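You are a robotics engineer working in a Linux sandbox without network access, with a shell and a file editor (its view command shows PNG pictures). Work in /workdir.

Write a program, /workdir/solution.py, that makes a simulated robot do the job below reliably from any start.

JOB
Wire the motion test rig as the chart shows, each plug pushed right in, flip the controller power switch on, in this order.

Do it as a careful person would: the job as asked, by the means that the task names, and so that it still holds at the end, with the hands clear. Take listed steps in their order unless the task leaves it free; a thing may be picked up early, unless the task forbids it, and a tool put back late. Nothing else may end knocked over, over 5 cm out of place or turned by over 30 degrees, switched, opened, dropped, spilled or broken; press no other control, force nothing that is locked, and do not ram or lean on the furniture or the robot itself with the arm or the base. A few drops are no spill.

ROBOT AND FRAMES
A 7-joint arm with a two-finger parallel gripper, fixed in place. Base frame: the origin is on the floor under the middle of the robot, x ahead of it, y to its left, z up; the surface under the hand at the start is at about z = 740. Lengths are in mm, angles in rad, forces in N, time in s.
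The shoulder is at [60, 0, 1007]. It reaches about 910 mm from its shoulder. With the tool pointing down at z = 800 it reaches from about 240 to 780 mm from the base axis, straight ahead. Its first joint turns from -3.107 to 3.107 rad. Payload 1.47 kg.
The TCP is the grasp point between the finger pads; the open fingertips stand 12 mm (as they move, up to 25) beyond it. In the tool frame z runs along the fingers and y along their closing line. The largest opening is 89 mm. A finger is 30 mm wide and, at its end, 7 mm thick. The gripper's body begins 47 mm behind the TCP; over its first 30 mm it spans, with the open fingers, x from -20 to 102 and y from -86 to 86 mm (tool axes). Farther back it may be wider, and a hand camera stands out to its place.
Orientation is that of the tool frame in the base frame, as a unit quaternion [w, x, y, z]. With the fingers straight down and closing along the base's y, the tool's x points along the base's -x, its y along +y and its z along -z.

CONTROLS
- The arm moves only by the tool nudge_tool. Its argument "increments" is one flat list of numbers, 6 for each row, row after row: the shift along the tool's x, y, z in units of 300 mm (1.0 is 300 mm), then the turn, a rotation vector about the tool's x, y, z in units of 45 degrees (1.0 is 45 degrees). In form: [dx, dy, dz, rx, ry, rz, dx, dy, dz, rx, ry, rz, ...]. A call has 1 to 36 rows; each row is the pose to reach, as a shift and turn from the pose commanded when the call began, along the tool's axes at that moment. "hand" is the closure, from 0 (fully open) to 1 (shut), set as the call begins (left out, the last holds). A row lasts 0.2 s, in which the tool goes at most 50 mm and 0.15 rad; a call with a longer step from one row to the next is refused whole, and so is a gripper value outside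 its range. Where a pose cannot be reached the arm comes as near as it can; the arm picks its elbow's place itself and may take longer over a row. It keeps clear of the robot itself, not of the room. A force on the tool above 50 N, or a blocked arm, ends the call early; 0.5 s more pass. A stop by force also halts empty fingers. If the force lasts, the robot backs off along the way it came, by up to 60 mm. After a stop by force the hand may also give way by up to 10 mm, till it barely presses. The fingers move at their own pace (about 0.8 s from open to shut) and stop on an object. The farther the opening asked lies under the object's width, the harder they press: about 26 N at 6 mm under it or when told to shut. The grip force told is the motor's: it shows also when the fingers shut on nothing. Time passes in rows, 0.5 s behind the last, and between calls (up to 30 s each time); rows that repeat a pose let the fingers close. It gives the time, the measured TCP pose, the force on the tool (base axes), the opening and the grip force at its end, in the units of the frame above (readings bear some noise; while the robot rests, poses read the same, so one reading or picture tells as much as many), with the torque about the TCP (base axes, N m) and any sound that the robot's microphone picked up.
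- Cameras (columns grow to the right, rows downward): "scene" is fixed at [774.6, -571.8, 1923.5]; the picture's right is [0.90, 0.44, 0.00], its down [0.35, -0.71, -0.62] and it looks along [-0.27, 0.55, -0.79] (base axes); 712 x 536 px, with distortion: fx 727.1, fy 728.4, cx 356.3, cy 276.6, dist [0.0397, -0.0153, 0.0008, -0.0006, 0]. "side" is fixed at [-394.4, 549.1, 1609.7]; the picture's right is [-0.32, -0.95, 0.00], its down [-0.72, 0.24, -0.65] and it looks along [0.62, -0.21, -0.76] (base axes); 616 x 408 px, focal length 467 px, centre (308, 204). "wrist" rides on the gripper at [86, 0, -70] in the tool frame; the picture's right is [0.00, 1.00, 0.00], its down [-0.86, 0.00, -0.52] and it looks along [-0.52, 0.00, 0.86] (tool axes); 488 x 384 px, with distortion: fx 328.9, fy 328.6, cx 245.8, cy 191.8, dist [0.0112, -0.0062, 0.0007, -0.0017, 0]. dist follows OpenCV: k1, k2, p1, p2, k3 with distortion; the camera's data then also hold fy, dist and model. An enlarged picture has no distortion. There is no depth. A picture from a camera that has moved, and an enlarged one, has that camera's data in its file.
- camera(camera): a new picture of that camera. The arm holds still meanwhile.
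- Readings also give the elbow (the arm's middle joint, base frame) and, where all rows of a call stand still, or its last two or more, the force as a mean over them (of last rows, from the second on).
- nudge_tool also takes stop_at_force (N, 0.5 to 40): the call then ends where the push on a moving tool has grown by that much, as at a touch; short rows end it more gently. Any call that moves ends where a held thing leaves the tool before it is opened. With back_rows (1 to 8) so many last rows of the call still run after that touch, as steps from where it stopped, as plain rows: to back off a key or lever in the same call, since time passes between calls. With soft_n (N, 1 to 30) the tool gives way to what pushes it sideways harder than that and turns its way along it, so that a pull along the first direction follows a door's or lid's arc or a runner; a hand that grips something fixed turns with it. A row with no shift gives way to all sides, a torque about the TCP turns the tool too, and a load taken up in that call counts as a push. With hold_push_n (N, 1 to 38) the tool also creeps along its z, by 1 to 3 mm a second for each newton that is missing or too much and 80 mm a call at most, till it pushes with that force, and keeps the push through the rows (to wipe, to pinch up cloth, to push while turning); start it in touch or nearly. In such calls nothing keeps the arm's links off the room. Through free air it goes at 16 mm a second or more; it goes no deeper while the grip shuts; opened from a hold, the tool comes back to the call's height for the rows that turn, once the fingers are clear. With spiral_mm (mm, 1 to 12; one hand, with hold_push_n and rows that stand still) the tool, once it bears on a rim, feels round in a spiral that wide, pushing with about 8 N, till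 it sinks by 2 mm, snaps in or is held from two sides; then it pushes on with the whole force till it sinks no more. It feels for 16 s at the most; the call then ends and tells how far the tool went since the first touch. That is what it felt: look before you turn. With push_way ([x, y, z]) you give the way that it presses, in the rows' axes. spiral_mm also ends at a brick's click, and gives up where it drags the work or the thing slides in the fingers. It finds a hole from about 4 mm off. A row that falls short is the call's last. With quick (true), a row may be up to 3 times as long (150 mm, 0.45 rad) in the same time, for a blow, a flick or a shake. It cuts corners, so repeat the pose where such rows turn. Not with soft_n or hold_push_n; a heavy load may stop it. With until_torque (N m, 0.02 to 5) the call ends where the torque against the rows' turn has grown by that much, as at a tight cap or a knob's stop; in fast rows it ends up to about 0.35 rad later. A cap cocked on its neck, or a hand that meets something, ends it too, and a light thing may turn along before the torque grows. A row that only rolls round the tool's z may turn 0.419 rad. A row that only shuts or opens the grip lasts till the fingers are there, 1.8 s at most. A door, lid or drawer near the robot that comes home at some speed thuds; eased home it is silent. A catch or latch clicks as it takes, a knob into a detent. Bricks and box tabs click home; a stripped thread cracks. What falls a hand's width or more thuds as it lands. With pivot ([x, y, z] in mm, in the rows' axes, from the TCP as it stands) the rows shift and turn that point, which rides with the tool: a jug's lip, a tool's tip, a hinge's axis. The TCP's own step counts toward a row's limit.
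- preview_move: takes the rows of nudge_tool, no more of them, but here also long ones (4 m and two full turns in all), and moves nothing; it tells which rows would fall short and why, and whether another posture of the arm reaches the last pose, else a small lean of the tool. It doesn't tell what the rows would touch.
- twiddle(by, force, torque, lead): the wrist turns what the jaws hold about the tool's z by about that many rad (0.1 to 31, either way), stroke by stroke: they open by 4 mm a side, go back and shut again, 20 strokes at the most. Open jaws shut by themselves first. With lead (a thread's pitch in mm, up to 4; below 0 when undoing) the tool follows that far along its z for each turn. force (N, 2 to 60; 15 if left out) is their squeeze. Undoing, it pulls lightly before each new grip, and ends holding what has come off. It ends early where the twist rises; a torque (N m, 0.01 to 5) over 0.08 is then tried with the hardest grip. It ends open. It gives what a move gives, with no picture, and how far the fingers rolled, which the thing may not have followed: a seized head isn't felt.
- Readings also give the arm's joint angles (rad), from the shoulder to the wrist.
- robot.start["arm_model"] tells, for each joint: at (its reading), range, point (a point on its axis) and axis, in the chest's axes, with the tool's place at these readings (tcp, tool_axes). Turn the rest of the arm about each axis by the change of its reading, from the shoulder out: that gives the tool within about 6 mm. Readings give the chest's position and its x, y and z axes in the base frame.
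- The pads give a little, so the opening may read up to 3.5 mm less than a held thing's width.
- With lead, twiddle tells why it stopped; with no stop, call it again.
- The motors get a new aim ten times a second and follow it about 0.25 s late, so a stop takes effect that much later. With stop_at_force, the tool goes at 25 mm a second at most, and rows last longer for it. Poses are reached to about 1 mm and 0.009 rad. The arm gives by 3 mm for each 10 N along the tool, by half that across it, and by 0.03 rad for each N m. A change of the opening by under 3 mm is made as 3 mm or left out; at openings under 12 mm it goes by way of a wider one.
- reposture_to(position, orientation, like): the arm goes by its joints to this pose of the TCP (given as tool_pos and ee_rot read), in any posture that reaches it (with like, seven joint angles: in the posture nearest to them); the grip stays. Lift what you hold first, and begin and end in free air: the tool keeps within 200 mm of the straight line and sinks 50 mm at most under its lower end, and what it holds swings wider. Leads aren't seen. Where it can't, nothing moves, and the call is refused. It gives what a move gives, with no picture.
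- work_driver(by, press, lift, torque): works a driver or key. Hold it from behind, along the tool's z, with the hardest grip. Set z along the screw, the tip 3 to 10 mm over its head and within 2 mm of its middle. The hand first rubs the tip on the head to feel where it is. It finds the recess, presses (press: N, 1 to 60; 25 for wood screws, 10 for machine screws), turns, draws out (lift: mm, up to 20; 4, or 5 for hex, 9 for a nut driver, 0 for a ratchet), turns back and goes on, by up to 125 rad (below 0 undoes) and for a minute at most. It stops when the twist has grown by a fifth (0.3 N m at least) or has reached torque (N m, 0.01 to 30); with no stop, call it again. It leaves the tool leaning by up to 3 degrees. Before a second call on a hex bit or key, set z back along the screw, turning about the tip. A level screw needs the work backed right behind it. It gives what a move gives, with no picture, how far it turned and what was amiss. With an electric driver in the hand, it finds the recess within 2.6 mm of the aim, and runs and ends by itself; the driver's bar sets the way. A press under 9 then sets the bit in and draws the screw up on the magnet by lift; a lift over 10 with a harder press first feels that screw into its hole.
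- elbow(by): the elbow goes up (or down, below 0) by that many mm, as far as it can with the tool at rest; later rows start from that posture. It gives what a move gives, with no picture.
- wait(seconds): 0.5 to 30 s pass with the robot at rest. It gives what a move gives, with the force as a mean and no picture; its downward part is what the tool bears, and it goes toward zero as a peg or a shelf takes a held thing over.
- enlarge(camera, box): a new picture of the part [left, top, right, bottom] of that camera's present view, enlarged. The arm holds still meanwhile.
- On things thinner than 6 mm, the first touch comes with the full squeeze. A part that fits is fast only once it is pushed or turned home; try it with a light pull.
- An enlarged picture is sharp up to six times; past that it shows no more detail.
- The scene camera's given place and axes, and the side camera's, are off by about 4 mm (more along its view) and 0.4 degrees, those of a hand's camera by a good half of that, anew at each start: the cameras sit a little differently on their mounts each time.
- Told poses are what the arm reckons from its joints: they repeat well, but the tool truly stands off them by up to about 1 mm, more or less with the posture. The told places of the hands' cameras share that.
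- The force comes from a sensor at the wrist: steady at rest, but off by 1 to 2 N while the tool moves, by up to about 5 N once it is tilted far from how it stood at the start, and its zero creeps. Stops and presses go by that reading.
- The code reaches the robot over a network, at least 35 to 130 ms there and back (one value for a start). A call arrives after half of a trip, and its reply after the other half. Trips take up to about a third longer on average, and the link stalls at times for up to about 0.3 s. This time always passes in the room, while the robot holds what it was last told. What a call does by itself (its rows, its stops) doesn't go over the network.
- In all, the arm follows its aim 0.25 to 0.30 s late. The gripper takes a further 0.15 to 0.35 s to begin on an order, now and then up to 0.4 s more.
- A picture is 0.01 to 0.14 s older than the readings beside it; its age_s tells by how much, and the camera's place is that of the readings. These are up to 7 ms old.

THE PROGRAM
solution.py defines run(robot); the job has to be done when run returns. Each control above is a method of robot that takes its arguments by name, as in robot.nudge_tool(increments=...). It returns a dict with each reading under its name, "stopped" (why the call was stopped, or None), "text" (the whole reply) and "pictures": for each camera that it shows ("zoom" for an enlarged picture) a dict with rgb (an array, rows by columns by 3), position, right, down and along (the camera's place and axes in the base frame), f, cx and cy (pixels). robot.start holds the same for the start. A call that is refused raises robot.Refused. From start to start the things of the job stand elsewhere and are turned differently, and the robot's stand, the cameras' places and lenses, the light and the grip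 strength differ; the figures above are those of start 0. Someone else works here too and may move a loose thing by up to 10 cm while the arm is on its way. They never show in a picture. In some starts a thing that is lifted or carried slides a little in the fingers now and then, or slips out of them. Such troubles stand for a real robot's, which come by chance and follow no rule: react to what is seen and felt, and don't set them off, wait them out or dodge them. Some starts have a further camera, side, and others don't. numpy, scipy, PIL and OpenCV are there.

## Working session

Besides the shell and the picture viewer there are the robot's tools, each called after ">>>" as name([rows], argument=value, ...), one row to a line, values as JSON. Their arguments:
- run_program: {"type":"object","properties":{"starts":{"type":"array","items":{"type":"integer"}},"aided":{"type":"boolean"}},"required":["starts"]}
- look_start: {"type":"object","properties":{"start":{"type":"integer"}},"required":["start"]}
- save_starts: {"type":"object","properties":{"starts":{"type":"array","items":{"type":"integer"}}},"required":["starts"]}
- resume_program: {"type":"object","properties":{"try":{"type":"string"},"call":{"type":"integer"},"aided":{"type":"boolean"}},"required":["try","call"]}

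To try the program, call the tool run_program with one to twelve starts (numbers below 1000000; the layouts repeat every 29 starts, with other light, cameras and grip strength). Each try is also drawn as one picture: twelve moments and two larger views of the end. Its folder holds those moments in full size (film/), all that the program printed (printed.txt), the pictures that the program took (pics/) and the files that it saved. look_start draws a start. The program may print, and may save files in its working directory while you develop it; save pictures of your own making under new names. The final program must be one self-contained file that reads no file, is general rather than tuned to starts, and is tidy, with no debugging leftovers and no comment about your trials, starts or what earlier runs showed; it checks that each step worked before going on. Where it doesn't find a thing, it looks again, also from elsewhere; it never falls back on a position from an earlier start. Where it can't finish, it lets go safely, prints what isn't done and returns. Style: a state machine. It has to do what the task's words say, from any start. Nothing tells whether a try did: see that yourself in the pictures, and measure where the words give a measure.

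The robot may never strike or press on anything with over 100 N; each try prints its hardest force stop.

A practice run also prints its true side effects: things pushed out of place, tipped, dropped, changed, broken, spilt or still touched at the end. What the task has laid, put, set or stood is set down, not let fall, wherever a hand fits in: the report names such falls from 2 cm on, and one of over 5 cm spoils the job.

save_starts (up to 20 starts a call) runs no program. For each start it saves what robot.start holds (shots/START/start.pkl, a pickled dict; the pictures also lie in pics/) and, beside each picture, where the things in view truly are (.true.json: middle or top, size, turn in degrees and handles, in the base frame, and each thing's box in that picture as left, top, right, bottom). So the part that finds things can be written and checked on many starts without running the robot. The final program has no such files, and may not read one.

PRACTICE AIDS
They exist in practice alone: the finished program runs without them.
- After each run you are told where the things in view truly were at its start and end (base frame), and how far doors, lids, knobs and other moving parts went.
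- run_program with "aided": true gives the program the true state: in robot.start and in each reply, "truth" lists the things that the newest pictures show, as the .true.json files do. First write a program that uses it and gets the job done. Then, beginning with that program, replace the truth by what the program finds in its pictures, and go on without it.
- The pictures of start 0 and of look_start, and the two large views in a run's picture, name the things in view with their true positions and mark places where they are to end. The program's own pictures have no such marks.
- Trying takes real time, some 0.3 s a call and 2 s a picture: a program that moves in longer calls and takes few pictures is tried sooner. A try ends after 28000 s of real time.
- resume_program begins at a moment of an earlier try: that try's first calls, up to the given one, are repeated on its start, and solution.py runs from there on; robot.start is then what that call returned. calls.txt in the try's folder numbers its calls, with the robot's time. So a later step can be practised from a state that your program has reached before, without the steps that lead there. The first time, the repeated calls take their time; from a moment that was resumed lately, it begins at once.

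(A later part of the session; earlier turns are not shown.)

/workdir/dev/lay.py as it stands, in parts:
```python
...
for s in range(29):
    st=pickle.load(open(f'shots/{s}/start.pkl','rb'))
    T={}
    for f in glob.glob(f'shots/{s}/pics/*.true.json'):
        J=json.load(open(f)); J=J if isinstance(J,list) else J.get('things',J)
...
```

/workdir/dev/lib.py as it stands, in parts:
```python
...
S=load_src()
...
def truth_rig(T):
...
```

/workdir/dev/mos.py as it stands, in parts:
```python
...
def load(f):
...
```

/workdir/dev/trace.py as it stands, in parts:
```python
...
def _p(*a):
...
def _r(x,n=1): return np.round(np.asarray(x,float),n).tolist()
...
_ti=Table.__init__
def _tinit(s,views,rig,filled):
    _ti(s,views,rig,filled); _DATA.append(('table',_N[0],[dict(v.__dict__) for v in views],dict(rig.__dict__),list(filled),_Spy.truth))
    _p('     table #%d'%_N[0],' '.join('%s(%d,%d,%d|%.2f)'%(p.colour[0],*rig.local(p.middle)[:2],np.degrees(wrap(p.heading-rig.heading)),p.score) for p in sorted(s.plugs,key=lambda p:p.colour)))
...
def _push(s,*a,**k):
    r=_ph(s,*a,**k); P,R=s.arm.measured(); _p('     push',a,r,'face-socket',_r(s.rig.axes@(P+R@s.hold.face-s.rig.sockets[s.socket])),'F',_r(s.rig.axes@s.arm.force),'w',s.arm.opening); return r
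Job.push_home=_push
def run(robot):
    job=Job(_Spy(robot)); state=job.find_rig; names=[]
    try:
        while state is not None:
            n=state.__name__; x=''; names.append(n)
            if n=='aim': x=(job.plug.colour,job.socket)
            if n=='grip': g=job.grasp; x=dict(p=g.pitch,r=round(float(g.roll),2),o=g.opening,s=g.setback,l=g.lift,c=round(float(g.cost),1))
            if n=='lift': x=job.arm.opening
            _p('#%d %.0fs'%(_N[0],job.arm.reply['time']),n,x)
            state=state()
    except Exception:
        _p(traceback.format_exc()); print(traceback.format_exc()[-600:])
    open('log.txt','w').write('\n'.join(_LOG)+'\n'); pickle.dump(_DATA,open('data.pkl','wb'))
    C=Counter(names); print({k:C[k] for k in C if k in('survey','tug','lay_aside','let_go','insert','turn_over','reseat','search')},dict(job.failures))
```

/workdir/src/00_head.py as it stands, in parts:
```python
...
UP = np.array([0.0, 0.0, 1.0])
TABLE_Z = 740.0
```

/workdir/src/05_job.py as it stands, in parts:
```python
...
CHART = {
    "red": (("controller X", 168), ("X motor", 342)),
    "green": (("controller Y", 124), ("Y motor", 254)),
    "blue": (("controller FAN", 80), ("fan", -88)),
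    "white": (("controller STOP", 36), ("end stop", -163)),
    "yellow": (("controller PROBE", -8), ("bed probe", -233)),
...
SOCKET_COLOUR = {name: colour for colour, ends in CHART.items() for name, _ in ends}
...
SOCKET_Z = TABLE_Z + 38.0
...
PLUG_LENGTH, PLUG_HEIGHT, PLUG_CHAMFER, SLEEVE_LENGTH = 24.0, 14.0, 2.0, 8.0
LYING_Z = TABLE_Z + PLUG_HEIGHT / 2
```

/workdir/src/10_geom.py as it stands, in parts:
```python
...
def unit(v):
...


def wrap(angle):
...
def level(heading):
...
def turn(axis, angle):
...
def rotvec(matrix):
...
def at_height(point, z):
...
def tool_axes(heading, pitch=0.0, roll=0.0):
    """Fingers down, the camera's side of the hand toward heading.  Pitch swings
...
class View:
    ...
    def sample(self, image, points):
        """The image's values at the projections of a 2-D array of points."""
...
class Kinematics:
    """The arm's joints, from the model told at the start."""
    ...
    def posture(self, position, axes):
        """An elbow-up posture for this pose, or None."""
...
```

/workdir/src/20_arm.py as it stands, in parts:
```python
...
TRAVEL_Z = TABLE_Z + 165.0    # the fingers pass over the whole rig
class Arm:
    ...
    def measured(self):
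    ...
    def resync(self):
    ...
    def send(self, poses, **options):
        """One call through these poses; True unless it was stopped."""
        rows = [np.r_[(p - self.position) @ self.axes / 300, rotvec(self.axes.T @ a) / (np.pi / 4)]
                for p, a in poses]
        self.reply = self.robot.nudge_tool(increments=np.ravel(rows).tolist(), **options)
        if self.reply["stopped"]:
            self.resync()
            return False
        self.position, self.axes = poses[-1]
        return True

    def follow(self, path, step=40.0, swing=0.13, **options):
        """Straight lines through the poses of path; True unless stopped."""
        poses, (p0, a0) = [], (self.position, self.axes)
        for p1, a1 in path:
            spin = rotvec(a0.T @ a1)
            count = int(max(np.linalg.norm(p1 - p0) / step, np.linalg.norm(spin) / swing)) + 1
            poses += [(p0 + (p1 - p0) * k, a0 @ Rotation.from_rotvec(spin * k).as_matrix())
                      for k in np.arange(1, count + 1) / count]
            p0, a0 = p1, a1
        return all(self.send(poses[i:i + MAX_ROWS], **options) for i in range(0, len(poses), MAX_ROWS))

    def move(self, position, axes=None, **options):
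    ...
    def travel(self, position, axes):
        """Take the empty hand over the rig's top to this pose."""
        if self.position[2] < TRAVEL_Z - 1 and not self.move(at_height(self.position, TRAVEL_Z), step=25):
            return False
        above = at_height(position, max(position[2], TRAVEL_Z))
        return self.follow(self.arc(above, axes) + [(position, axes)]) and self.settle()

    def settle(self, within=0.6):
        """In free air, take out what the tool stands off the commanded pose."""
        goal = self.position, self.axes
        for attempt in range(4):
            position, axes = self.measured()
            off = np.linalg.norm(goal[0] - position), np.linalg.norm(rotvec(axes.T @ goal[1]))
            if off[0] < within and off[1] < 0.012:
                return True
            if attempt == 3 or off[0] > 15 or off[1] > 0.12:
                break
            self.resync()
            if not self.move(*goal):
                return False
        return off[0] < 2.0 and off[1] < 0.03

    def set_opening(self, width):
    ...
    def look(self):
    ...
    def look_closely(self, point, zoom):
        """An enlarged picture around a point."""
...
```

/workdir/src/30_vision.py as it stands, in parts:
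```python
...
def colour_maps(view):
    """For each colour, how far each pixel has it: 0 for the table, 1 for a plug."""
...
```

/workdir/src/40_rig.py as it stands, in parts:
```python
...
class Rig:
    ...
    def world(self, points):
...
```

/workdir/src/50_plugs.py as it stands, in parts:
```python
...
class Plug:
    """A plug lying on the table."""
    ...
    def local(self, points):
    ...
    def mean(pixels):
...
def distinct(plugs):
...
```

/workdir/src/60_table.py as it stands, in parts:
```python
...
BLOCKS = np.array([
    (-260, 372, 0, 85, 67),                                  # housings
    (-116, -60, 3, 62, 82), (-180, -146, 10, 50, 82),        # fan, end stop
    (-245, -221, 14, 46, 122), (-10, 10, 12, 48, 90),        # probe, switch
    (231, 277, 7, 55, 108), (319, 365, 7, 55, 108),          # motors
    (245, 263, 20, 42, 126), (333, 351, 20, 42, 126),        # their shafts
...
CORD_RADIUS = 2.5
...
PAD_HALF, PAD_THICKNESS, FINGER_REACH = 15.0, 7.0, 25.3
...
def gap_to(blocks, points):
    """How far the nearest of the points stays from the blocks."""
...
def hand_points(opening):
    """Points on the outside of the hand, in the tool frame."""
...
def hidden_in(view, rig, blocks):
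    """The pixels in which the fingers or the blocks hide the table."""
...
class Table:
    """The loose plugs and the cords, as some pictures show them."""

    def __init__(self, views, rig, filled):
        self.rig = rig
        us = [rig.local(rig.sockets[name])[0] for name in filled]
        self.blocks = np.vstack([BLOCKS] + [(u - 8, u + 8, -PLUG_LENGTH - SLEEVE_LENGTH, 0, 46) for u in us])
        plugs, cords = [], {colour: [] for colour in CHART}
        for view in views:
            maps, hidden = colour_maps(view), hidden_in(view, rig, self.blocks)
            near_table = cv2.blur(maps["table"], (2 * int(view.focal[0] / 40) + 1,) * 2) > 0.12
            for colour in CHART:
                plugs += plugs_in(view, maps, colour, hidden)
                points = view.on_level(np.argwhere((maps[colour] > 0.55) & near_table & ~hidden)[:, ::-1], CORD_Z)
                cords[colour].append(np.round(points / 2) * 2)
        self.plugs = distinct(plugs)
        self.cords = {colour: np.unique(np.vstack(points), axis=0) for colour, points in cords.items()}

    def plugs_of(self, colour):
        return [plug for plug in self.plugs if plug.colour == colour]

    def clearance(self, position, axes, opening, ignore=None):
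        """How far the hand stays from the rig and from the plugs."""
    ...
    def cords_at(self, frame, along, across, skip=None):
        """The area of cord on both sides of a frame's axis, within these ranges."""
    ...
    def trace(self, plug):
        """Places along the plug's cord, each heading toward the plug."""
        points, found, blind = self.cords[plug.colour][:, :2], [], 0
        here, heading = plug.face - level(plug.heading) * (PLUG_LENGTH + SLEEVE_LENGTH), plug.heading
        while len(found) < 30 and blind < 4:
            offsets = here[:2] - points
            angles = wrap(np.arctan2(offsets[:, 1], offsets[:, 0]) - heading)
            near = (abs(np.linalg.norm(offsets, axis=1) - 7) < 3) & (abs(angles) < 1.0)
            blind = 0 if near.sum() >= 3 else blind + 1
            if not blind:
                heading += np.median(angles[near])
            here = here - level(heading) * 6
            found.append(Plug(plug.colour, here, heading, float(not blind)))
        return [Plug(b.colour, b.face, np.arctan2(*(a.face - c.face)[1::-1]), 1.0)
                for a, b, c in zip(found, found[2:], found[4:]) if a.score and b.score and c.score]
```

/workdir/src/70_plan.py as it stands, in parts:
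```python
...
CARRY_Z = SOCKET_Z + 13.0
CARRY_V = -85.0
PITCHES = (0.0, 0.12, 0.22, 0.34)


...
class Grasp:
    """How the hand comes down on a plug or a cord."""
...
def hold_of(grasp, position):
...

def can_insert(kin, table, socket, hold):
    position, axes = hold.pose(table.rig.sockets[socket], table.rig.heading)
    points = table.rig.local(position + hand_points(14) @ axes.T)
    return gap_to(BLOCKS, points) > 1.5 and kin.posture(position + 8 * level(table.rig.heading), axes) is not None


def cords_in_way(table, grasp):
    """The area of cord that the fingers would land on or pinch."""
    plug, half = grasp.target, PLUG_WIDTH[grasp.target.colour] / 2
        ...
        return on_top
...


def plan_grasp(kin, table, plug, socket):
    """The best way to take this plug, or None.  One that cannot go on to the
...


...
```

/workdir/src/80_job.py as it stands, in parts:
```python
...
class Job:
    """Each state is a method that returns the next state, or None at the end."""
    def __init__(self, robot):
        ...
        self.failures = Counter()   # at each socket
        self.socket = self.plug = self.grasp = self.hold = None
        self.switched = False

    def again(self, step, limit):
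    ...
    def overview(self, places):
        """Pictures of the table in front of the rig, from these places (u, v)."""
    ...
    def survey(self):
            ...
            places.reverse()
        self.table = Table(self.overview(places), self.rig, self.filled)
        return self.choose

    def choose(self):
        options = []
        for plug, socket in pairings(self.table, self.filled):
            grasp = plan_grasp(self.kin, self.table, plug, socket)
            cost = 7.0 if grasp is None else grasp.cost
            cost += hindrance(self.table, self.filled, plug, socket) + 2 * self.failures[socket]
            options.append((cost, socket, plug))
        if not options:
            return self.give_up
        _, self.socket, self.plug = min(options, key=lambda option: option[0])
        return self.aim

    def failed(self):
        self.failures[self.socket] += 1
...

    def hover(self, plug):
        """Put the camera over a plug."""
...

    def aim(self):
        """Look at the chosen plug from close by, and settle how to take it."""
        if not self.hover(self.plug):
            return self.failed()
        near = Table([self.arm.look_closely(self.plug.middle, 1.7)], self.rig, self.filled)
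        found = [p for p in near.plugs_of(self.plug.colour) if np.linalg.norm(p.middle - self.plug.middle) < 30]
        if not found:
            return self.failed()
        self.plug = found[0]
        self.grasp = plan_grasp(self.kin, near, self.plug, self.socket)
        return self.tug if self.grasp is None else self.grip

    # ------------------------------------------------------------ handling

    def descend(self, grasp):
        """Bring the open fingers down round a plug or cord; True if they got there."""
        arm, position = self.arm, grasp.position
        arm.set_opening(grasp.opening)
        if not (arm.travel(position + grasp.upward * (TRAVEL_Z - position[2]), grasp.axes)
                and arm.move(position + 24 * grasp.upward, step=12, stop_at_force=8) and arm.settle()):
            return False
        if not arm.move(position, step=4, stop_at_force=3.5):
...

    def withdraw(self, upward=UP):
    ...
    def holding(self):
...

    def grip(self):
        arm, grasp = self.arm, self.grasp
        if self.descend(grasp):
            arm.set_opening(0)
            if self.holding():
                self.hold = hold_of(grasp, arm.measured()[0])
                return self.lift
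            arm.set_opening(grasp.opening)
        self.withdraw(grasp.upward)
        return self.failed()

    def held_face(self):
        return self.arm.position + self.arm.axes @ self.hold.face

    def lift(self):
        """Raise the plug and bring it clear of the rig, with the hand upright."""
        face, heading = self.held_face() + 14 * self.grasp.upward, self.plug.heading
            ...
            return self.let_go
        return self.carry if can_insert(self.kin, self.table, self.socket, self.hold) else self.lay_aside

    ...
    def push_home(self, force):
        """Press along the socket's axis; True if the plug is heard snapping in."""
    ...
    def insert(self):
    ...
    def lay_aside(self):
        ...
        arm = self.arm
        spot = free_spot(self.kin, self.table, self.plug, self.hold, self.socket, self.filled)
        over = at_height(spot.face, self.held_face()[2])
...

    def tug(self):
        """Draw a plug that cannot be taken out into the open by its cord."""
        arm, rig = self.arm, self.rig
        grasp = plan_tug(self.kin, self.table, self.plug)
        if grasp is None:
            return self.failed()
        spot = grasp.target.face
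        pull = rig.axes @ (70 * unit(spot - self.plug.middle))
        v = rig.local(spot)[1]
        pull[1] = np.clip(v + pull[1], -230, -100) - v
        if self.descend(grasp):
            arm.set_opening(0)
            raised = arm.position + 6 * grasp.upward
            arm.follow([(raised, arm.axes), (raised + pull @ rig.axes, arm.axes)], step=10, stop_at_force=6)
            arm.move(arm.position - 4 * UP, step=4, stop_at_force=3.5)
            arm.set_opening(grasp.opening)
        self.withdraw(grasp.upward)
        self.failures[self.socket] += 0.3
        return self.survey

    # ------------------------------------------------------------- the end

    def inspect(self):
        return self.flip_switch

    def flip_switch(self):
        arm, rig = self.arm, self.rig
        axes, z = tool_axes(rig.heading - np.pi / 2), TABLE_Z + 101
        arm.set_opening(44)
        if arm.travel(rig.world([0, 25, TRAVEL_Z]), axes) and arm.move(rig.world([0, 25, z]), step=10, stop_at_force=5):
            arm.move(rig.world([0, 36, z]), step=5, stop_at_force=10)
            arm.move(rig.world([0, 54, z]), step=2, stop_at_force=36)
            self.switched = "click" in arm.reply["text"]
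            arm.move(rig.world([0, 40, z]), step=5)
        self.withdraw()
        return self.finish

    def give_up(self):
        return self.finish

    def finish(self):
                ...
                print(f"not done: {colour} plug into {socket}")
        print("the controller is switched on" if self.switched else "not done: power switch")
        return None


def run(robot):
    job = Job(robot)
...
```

```bash
cd /workdir; python3 - <<'E'
s=open('src/60_table.py').read()
s=s.replace('''    def __init__(self, views, rig, filled):
        self.rig = rig
''','''    def __init__(self, views, rig, filled, mirages=()):
        self.rig, self.filled = rig, list(filled)
''')
s=s.replace('''        self.plugs = distinct(plugs)
''','''        self.plugs = distinct(plug for plug in plugs if plug.score > 0.95
                              or all(np.linalg.norm(plug.middle - place) > 15 for place in mirages))
        self.plugs = [plug for colour in CHART for plug in self.plugs_of(colour)[:len(self.open_sockets(colour))]]
''')
s=s.replace('''    def plugs_of(self, colour):''','''    def open_sockets(self, colour):
        """This lead's empty sockets, from right to left."""
        return [name for name, _ in sorted(CHART[colour], key=lambda end: end[1]) if name not in self.filled]

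    def plugs_of(self, colour):''')
s=s.replace("while len(found) < 30 and blind < 4:","while len(found) < 62 and blind < 5:")
s=s.replace('''        here, heading = plug.face - level(plug.heading) * (PLUG_LENGTH + SLEEVE_LENGTH), plug.heading
''','''        heading = plug.heading
        here = at_height(plug.face - level(heading) * (PLUG_LENGTH + SLEEVE_LENGTH), LYING_Z)
''')
open('src/60_table.py','w').write(s)

s=open('src/70_plan.py').read()
a=s.index('def can_insert'); b=s.index('def cords_in_way')
s=s[:a]+'''def can_insert(kin, rig, socket, hold, margin=0.0):
    position, axes = hold.pose(rig.sockets[socket] + margin * level(rig.heading), rig.heading)
    return (gap_to(BLOCKS, rig.local(position + hand_points(14) @ axes.T)) > 0.3
            and kin.posture(position + 5 * level(rig.heading), axes) is not None)


'''+s[b:]
a=s.index('def plan_grasp')
s=s[:a]+'''def fits(kin, table, grasp, ignore=None):
    return (table.clearance(grasp.position, grasp.axes, grasp.opening, ignore) > 1
            and kin.posture(grasp.position, grasp.axes) is not None)


def plan_grasp(kin, table, plug, socket):
    """The best way to take this plug, or None.  One that cannot go on to the
    socket costs more, as the plug has to be laid down and taken again."""
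    away = -np.sign(np.sin(plug.heading - table.rig.heading))
    ways = [(0.0, 26, 5, 1.8, 0.0), (0.0, 21, 5, 1.8, 0.3), (0.0, 21, 11, 1.8, 0.7), (0.0, 24, 5, 6.0, 1.5)]
    ways += [(away * roll, 23, 5, 1.2, 0.3 + 3 * roll) for roll in (0.1, 0.2, 0.28, 0.36, 0.44, 0.5)]
    grasps = []
    for pitch in PITCHES:
        upright = Grasp(plug, pitch, 0.0, 26, 5, 1.8)
        direct = can_insert(kin, table.rig, socket, hold_of(upright, upright.position), margin=2.5)
        grasps += [Grasp(plug, pitch, roll, opening, setback, lift, cost + 2 * pitch + 2.5 * (not direct))
                   for roll, opening, setback, lift, cost in ways
                   if pitch <= 0.12 or (lift < 2 * CORD_RADIUS and abs(roll) <= 0.2)]
    return next((grasp for grasp in sorted(grasps, key=lambda g: g.cost)
                 if cords_in_way(table, grasp) <= 20 and fits(kin, table, grasp, plug)), None)


def awkwardness(kin, table, spot, plug):
    """How bad a place on the table is for this plug."""
    u, v, _ = table.rig.local(spot.middle)
    others = [np.linalg.norm(other.middle - spot.middle) for other in table.plugs if other is not plug]
    return (min(table.cords_at(spot, (-45, 15), (-1, 28), plug.colour), 150)
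            + 0.5 * min(table.cords_at(spot, (-60, 30), (-1, 42), plug.colour), 100)
            + 3 * max(0, v + 105) + 5 * max(0, -225 - v) + 4 * max(0, 60 - min(others, default=60))
            + 3 * max(0, np.linalg.norm((spot.middle - kin.shoulder)[:2]) - 640))


def overstretch(table, socket, point, length):
    """By how much a point is too far from the lead's plugged-in end for this length of cord."""
    if other_end(socket) not in table.filled:
        return 0.0
    anchor = table.rig.sockets[other_end(socket)] - 45 * level(table.rig.heading)
    return max(0.0, np.linalg.norm((point - anchor)[:2]) - length)


def plan_tug(kin, table, plug, socket):
    """Where to pinch the plug's cord and where to draw it to, or None."""
    best, best_cost = None, np.inf
    for spot in table.trace(plug)[:36:2]:
        grasp, span = Grasp(spot, 0.0, 0.0, 18, -PAD_HALF, 0.8), np.linalg.norm(spot.face - plug.middle)
        if (table.cords_at(spot, (-18, 18), (-1, 19), plug.colour) > 8
                or table.cords_at(spot, (-16, 16), (9, 17)) > 32 or not fits(kin, table, grasp)):
            continue
        for heading, length in itertools.product(np.arange(0, 6.28, np.pi / 8), (50, 85, 120, 160)):
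            goal = spot.face + length * level(heading)
            trail = plug.middle - goal
            if np.linalg.norm(trail) < span + 30 or not -250 < table.rig.local(goal)[1] < -90:
                continue
            after = Plug(plug.colour, goal + (span + 20) * unit(trail), np.arctan2(trail[1], trail[0]), 1.0)
            cost = (awkwardness(kin, table, after, plug) + 0.3 * (length + span)
                    + 0.2 * np.linalg.norm(after.face - table.rig.sockets[socket])
                    + 10 * overstretch(table, socket, goal, CORD_SPAN - span))
            if cost < best_cost and kin.posture(goal + 35 * UP, grasp.axes) is not None:
                best, best_cost = (grasp, goal), cost
    return best


def free_spot(kin, table, plug, hold, socket):
    """Where on the table the held plug can be laid down and taken again easily."""
    rig, best, best_cost = table.rig, plug, np.inf
    u = rig.local(plug.face)[0]
    for du, v in itertools.product(range(-120, 121, 20), range(-220, -90, 15)):
        spot = Plug(plug.colour, rig.world([u + du, v, LYING_Z]), plug.heading, 1.0)
        cost = (awkwardness(kin, table, spot, plug) + 0.5 * np.linalg.norm(spot.face - plug.face)
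                + 0.2 * np.linalg.norm(spot.face - rig.sockets[socket])
                + 10 * overstretch(table, socket, spot.face, CORD_SPAN - 30))
        if cost < best_cost:
            pose = hold.pose(spot.face, spot.heading)
            if table.clearance(*pose, 26, plug) > 1 and kin.posture(*pose) is not None:
                best, best_cost = spot, cost
    return best


def other_end(socket):
    return next(name for name, _ in CHART[SOCKET_COLOUR[socket]] if name != socket)


def pairings(table):
    """Loose plugs with the sockets they should go to: a lead's left end to its
    left socket, so that the cord does not cross itself.  A plug that was not
    seen is looked for where its cord ends."""
    rig, pairs = table.rig, []
    for colour in CHART:
        sockets, plugs = table.open_sockets(colour), table.plugs_of(colour)
        known = plugs or [Plug(colour, rig.sockets[name], rig.heading, 1.0)
                          for name, _ in CHART[colour] if name not in sockets]
        if known and len(plugs) < len(sockets):
            plugs += [Plug(colour, end.face - 30 * level(end.heading), end.heading + np.pi, 0.0)
                      for end in table.trace(known[0])[-1:]]
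        pairs += zip(sorted(plugs, key=lambda plug: rig.local(plug.middle)[0]), sockets)
    return pairs


def distance_to_path(point, path):
    a, run = path[:-1], np.diff(path, axis=0)
    k = np.clip(((point - a) * run).sum(1) / ((run ** 2).sum(1) + 1e-9), 0, 1)
    return np.linalg.norm(a + k[:, None] * run - point, axis=1).min()


def crosses(first, second):
    def side(a, b, c):
        return (b[0] - a[0]) * (c[1] - a[1]) > (b[1] - a[1]) * (c[0] - a[0])

    return any(side(a, b, c) != side(a, b, d) and side(c, d, a) != side(c, d, b)
               for a, b in zip(first, first[1:]) for c, d in zip(second, second[1:]))


def hindrance(table, pairs, socket):
    """How much filling this socket now would hamper the other leads: by its
    cord lying on their plugs, or on their cords where they must come back across it."""
    rig = table.rig
    lying = {name: rig.local(plug.middle)[:2] for plug, name in pairs}
    mouth = {name: np.array([rig.local(point)[0], 0.0]) for name, point in rig.sockets.items()}
    out = np.array([0.0, -75.0])
    path, far = [mouth[socket] - 3 * out, mouth[socket] + out], other_end(socket)
    if far in table.filled:
        path += [k * mouth[socket] + (1 - k) * mouth[far] + 1.9 * out for k in (0.75, 0.25)] + [mouth[far] + out]
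    elif far in lying:
        bend = path[1] + [60 * np.sign(lying[far][0] - path[1][0]), -45]
        path += [bend, bend + unit(lying[far] - bend) * 170]
    path, total = np.array(path), 0.0
    for name, place in lying.items():
        if name not in (socket, far):
            rest = other_end(name)
            cord = [place, lying[rest]] if rest in lying else [place, mouth[rest] + 1.3 * out, mouth[rest]]
            total += (3 * np.exp(-(distance_to_path(place, path[:2]) / 55) ** 4)
                      + 2 * np.exp(-(distance_to_path(place, path[1:]) / 40) ** 2)
                      + 4 * (crosses(path, cord) and crosses(path, [place, mouth[name] + 0.6 * out])))
    return total
'''
s=s.replace("CARRY_V = -85.0\n","CARRY_V = -85.0\nCORD_SPAN = 320.0    # how far a cord reaches without strain\n")
open('src/70_plan.py','w').write(s)

s=open('src/20_arm.py').read()
s=s.replace("step=40.0, swing=0.13","step=48.0, swing=0.14")
s=s.replace("and self.settle()\n\n    def settle","and self.settle(3.0)\n\n    def settle")
s=s.replace("if off[0] < within and off[1] < 0.012:","if off[0] < within and off[1] < 0.02 * within:")
s=s.replace("return off[0] < 2.0 and off[1] < 0.03","        return False".strip()) if False else s
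s=s.replace('''            if attempt == 3 or off[0] > 15 or off[1] > 0.12:
                break
            self.resync()
''','''            self.resync()
            if attempt == 3 or off[0] > 15 or off[1] > 0.12:
                break
''')
open('src/20_arm.py','w').write(s)

s=open('src/80_job.py').read()
s=s.replace("Table(self.overview(places), self.rig, self.filled)","Table(self.overview(places), self.rig, self.filled, self.mirages)")
s=s.replace("        self.socket = self.plug","        self.mirages = []           # places where a closer look showed no plug\n        self.socket = self.plug")
s=s.replace("can_insert(self.kin, self.table,","can_insert(self.kin, self.rig,")
a=s.index('    def choose'); b=s.index('    def failed')
s=s[:a]+'''    def choose(self):
        pairs, options = pairings(self.table), []
        for plug, socket in pairs:
            grasp = plan_grasp(self.kin, self.table, plug, socket) if plug.score else None
            cost = 4.5 if grasp is None else grasp.cost
            options.append((cost + hindrance(self.table, pairs, socket) + 1.5 * self.failures[socket], socket, plug))
        if not options:
            return self.survey if self.again("survey", 3) else self.give_up
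        _, self.socket, self.plug = min(options, key=lambda option: option[0])
        return self.aim

'''+s[b:]
a=s.index('    def aim'); b=s.index('    # ------------------------------------------------------------ handling')
s=s[:a]+'''    def aim(self):
        """Look at the chosen plug from close by, and settle how to take it."""
        for _ in range(3):
            guess = self.plug
            if not self.hover(guess):
                return self.tug
            view = self.arm.look_closely(guess.middle, 1.7) if guess.score else self.arm.look()
            near = Table([view], self.rig, self.filled)
            plug = min(near.plugs_of(guess.colour), key=lambda p: np.linalg.norm(p.middle - guess.middle), default=None)
            moved = np.inf if plug is None else np.linalg.norm(plug.middle - guess.middle)
            if moved > 120 or plug.score < 0.8:
                self.mirages.append(guess.middle)
                return self.failed() if guess.score > 0.95 else self.tug
            self.plug = plug
            if guess.score and moved < 25 and abs(wrap(plug.heading - guess.heading)) < 0.6:
                self.grasp = plan_grasp(self.kin, near, plug, self.socket)
                return self.tug if self.grasp is None else self.grip
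        return self.failed()

'''+s[b:]
a=s.index('    def grip'); b=s.index('    def held_face')
s=s[:a]+'''    def grip(self):
        arm, grasp = self.arm, self.grasp
        if self.descend(grasp):
            arm.set_opening(0)
            if self.holding():
                self.hold = hold_of(grasp, arm.measured()[0])
                return self.lift
            missed = arm.opening < 8
            arm.set_opening(grasp.opening)
            if missed:
                self.withdraw(grasp.upward)
                return self.failed()
        self.withdraw(grasp.upward)
        return self.tug

'''+s[b:]
s=s.replace("self.hold, self.socket, self.filled)","self.hold, self.socket)")
a=s.index('    def tug'); b=s.index('    def give_up')
s=s[:a]+'''    def tug(self):
        """Draw a plug that cannot be taken out into the open by its cord."""
        arm, plan = self.arm, plan_tug(self.kin, self.table, self.plug, self.socket)
        if plan is None:
            return self.failed()
        grasp, goal = plan
        if not (self.hover(grasp.target) and self.centre_on_cord(grasp) and self.descend(grasp)):
            self.withdraw()
            return self.failed()
        arm.set_opening(0)
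        floor, pull = arm.position[2], goal - grasp.target.face
        if arm.opening > 1.5:
            path = [arm.position + 3 * UP + 10 * unit(pull), arm.position + 15 * UP + 40 * unit(pull),
                    arm.position + 15 * UP + pull]
            arm.follow([(point, arm.axes) for point in path], step=10, stop_at_force=6)
            arm.move(at_height(arm.position, floor + 4), step=4, stop_at_force=3.5)
        arm.set_opening(grasp.opening)
        self.withdraw()
        self.failures[self.socket] += 0.3
        return self.survey

    def centre_on_cord(self, grasp):
        """Shift a grasp sideways onto its cord as a close look shows it; False if it is gone."""
        spot = grasp.target
        near = Table([self.arm.look_closely(spot.face, 2.5)], self.rig, self.filled)
        x, y, _ = spot.local(near.cords[spot.colour]).T
        across = y[(abs(x) < PAD_HALF) & (abs(y) < 14)]
        if len(across) < 15:
            return False
        spot.face = spot.face + level(spot.heading + np.pi / 2) * (across.min() + across.max()) / 2
        return True

    # ------------------------------------------------------------- the end

    def inspect(self):
        """See from above that every plug still sits right in."""
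        arm, rig = self.arm, self.rig
        arm.set_opening(26)
        for socket in sorted(self.filled, key=lambda name: rig.local(rig.sockets[name])[0]):
            mouth, colour = rig.sockets[socket], SOCKET_COLOUR[socket]
            u = rig.local(mouth)[0]
            if abs(rig.local(arm.position) - [u, -82, TRAVEL_Z]).max() > 50:
                arm.travel(rig.world([u + 40, -82, TRAVEL_Z]), tool_axes(rig.heading, 0.35))
            gap = gap_at_socket(arm.look_closely(mouth - 18 * self.ahead, 4.0), rig, socket)
            if gap is None:
                self.filled.remove(socket)
            elif gap > 2.0:
                self.socket, self.plug = socket, Plug(colour, mouth - gap * self.ahead, rig.heading, 1.0)
                return self.reseat if self.again("reseat", 6) else self.give_up
        return self.flip_switch if len(self.filled) == len(SOCKET_COLOUR) else self.survey

    def reseat(self):
        """Take a plug that stands out of its socket and push it home."""
        arm = self.arm
        grasp = Grasp(self.plug, 0.22, 0.0, 24, 6, SOCKET_Z - TABLE_Z - 8)
        if self.descend(grasp):
            arm.set_opening(0)
            if self.holding():
                self.hold = hold_of(grasp, arm.measured()[0])
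                self.push_home(38)
            arm.set_opening(24)
        self.withdraw()
        return self.inspect

    def flip_switch(self):
        """Push the lever over with a finger's inner face, then feel that it stays there."""
        arm, rig = self.arm, self.rig

        def place(v, height=101):
            return rig.world([0, v, TABLE_Z + height])

        arm.travel(at_height(arm.position, TRAVEL_Z), arm.axes)
        arm.set_opening(44)
        if (arm.travel(place(25, TRAVEL_Z - TABLE_Z), tool_axes(rig.heading - np.pi / 2))
                and arm.move(place(25), step=10, stop_at_force=5)):
            arm.move(place(53), step=2, stop_at_force=38)
            arm.move(place(38), step=5)
            touched = not arm.move(place(60), step=1.5, stop_at_force=3)
            self.switched = touched and rig.local(arm.position)[1] > 49
            arm.move(place(40), step=5)
        self.withdraw()
        return self.flip_switch if not self.switched and self.again("switch", 2) else self.finish

'''+s[b:]
open('src/80_job.py','w').write(s)
E
cat >> src/60_table.py <<'E'


def gap_at_socket(view, rig, socket):
    """How far the plug stands out of this socket, or None if it is not there."""
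    colour, mouth, axes = SOCKET_COLOUR[socket], rig.sockets[socket], turn(UP, rig.heading)
    mask = np.where(hidden_in(view, rig, BLOCKS[:1]), 0, colour_maps(view)[colour]).astype(np.float32)
    x, y = np.meshgrid(np.arange(-48, -6, 0.25), np.arange(-12, 12.1, 0.25))
    top = view.sample(mask, mouth + np.stack([x, y, np.full_like(x, PLUG_HEIGHT / 2 - PLUG_CHAMFER)], -1) @ axes.T)
    body = top[abs(abs(y[:, 0]) - 4.9) < 0.4].mean(0)    # beside the sleeve
    steps = np.cumsum(body[::-1] - 0.5)[::-1]
    if steps.max() < 4:
        return None
    return -x[0, steps.argmax()] - PLUG_LENGTH
E
python3 - <<'E'
s=open('/workdir/dev/trace.py').read()
s=s.replace("def _tinit(s,views,rig,filled):\n    _ti(s,views,rig,filled);","def _tinit(s,views,rig,filled,*a):\n    _ti(s,views,rig,filled,*a);")
s=s.replace("'w',s.arm.opening); return r\nJob","'w',s.arm.opening,'tilt',_r(rotvec(R@tool_axes(s.rig.heading,s.hold.pitch).T)@s.rig.axes.T,3)); return r\nJob")
s=s.replace("def run(robot):","""_gs=gap_at_socket
def gap_at_socket(view,rig,socket):
    r=_gs(view,rig,socket); _DATA.append(('gap',_N[0],dict(view.__dict__),dict(rig.__dict__),socket)); _p('     gap #%d'%_N[0],socket,r); return r
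_pt=plan_tug
def plan_tug(kin,table,plug,socket):
    r=_pt(kin,table,plug,socket); _p('     tugplan',r and (_r(table.rig.local(r[0].target.face)[:2],0),_r(table.rig.local(r[1])[:2],0))); return r
_de=Job.descend
def _desc(s,g):
    r=_de(s,g)
    if not r: _p('     descend failed, off',_r(s.arm.position-g.position),'joints',_r(s.arm.joints,2))
    return r
Job.descend=_desc
def run(robot):""")
s=s.replace("x=(job.plug.colour,job.socket)","x=(job.plug.colour,job.socket,round(float(job.plug.score),2))")
open('/workdir/dev/trace.py','w').write(s)
E
cat > dev/order.py <<'E'
import sys; sys.path.insert(0,'dev')
from lib import *; import json
# the greedy order on the true layouts, with a crude model of how the free end is dragged
U={n:u for e in S.CHART.values() for n,u in e}
for s in range(29):
    st=pickle.load(open(f'shots/{s}/start.pkl','rb')); T={}
    for f in glob.glob(f'shots/{s}/pics/*.true.json'):
        J=json.load(open(f)); J=J if isinstance(J,list) else J.get('things',J)
        for t in J: T[(t['name'],tuple(t['centre']))]=t
    T=list(T.values()); rig=truth_rig(T); rig.origin=rig.world([0,-30,0]); K=S.Kinematics(st)
    rig.sockets={n:rig.world([u,0,778]) for n,u in U.items()}
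    P=[S.Plug(t['name'].split()[0],np.array(t['centre'])+9*S.level(np.radians(t['yaw']+90)),np.radians(t['yaw']+90),1.) for t in T if 'plug' in t['name']]
    filled=[]; out=[]
    while P:
        tb=S.Table.__new__(S.Table); tb.rig=rig; tb.filled=filled; tb.plugs=P; tb.cords={c:np.zeros((0,3)) for c in S.CHART}
        tb.blocks=np.vstack([S.BLOCKS]+[(U[n]-8,U[n]+8,-32,0,46) for n in filled])
        pairs=S.pairings(tb); o=[]
        for p,n in pairs:
            g=S.plan_grasp(K,tb,p,n); h=S.hindrance(tb,pairs,n); o.append(((4.5 if g is None else g.cost)+h,n,p,g,h))
        c,n,p,g,h=min(o,key=lambda x:x[0]); filled=filled+[n]; P=[q for q in P if q is not p]
        for q in P:
            if q.colour==p.colour:
                a=rig.world([U[n],-90,747]); d=np.linalg.norm(q.face-a)
                if d>325: q.face=a+(q.face-a)*325/d
        out.append(n.replace('controller ','').replace(' motor','m').replace('end ','').replace('bed ','')+('!' if g is None else '~' if g.cost>2.4 else '')+('(%.0f)'%h if h>1.5 else ''))
    print(s,' '.join(out))
E
python3 dev/order.py
```

```text
0 stop probe fan(2) Xm Ym(3) X(5) PROBE STOP FAN Y
1 stop probe PROBE(4) FAN Xm X Ym Y STOP(4) fan!
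2 stop(2) probe Ym(4) PROBE(4) X(8) STOP(4) FAN Xm Y fan!
3 stop PROBE FAN probe STOP fan Y X Ym Xm
4 probe stop fan(2) Ym(2) PROBE(2) STOP FAN Xm X Y
5 probe PROBE stop fan Xm(4) STOP(4) Y(5) FAN X Ym
6 stop probe FAN Ym Xm X(3) PROBE(4) STOP(2) fan(2) Y
7 stop PROBE FAN STOP probe Ym Xm fan X Y
8 stop probe fan(2) PROBE STOP FAN Y X Ym Xm
9 probe stop(2) PROBE(4) fan(3) Ym(4) Xm X(6) Y(7) STOP FAN!
10 probe Ym Y STOP FAN X stop Xm PROBE fan
11 stop(2) probe PROBE(3) STOP(4) FAN Y X Ym Xm fan!
12 stop probe fan(3) PROBE(3) Y(8) STOP FAN X Ym Xm
13 PROBE STOP stop probe fan FAN(2) Ym Xm Y X
14 stop probe PROBE(2) fan(4) Xm(4) FAN(8) Ym X Y STOP!
15 stop probe FAN(3) X Ym Xm Y(3) PROBE(4) STOP(2) fan
16 stop probe PROBE FAN Ym Xm STOP X(4) fan(6) Y
17 probe stop(2) PROBE fan STOP FAN Y Ym X Xm
18 stop PROBE FAN Ym Xm fan STOP Y X probe
19 stop PROBE probe STOP(2) fan(2) FAN(4) Y X Ym Xm
20 stop probe STOP(2) PROBE fan(2) Xm FAN(2) X Y Ym
21 stop PROBE(2) probe FAN Y Ym X Xm fan STOP
22 PROBE STOP stop fan probe FAN Y X Ym! Xm
23 stop PROBE STOP FAN probe Xm fan X Y Ym
24 PROBE STOP fan stop probe FAN Y Ym X Xm
25 PROBE STOP stop fan probe Xm FAN X Y Ym
26 stop probe PROBE X(4) Y(4) FAN Ym Xm STOP(3) fan!
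27 Y PROBE STOP fan FAN stop X probe Ym Xm
28 stop probe PROBE(4) STOP(3) fan Xm FAN X Y Ym
```

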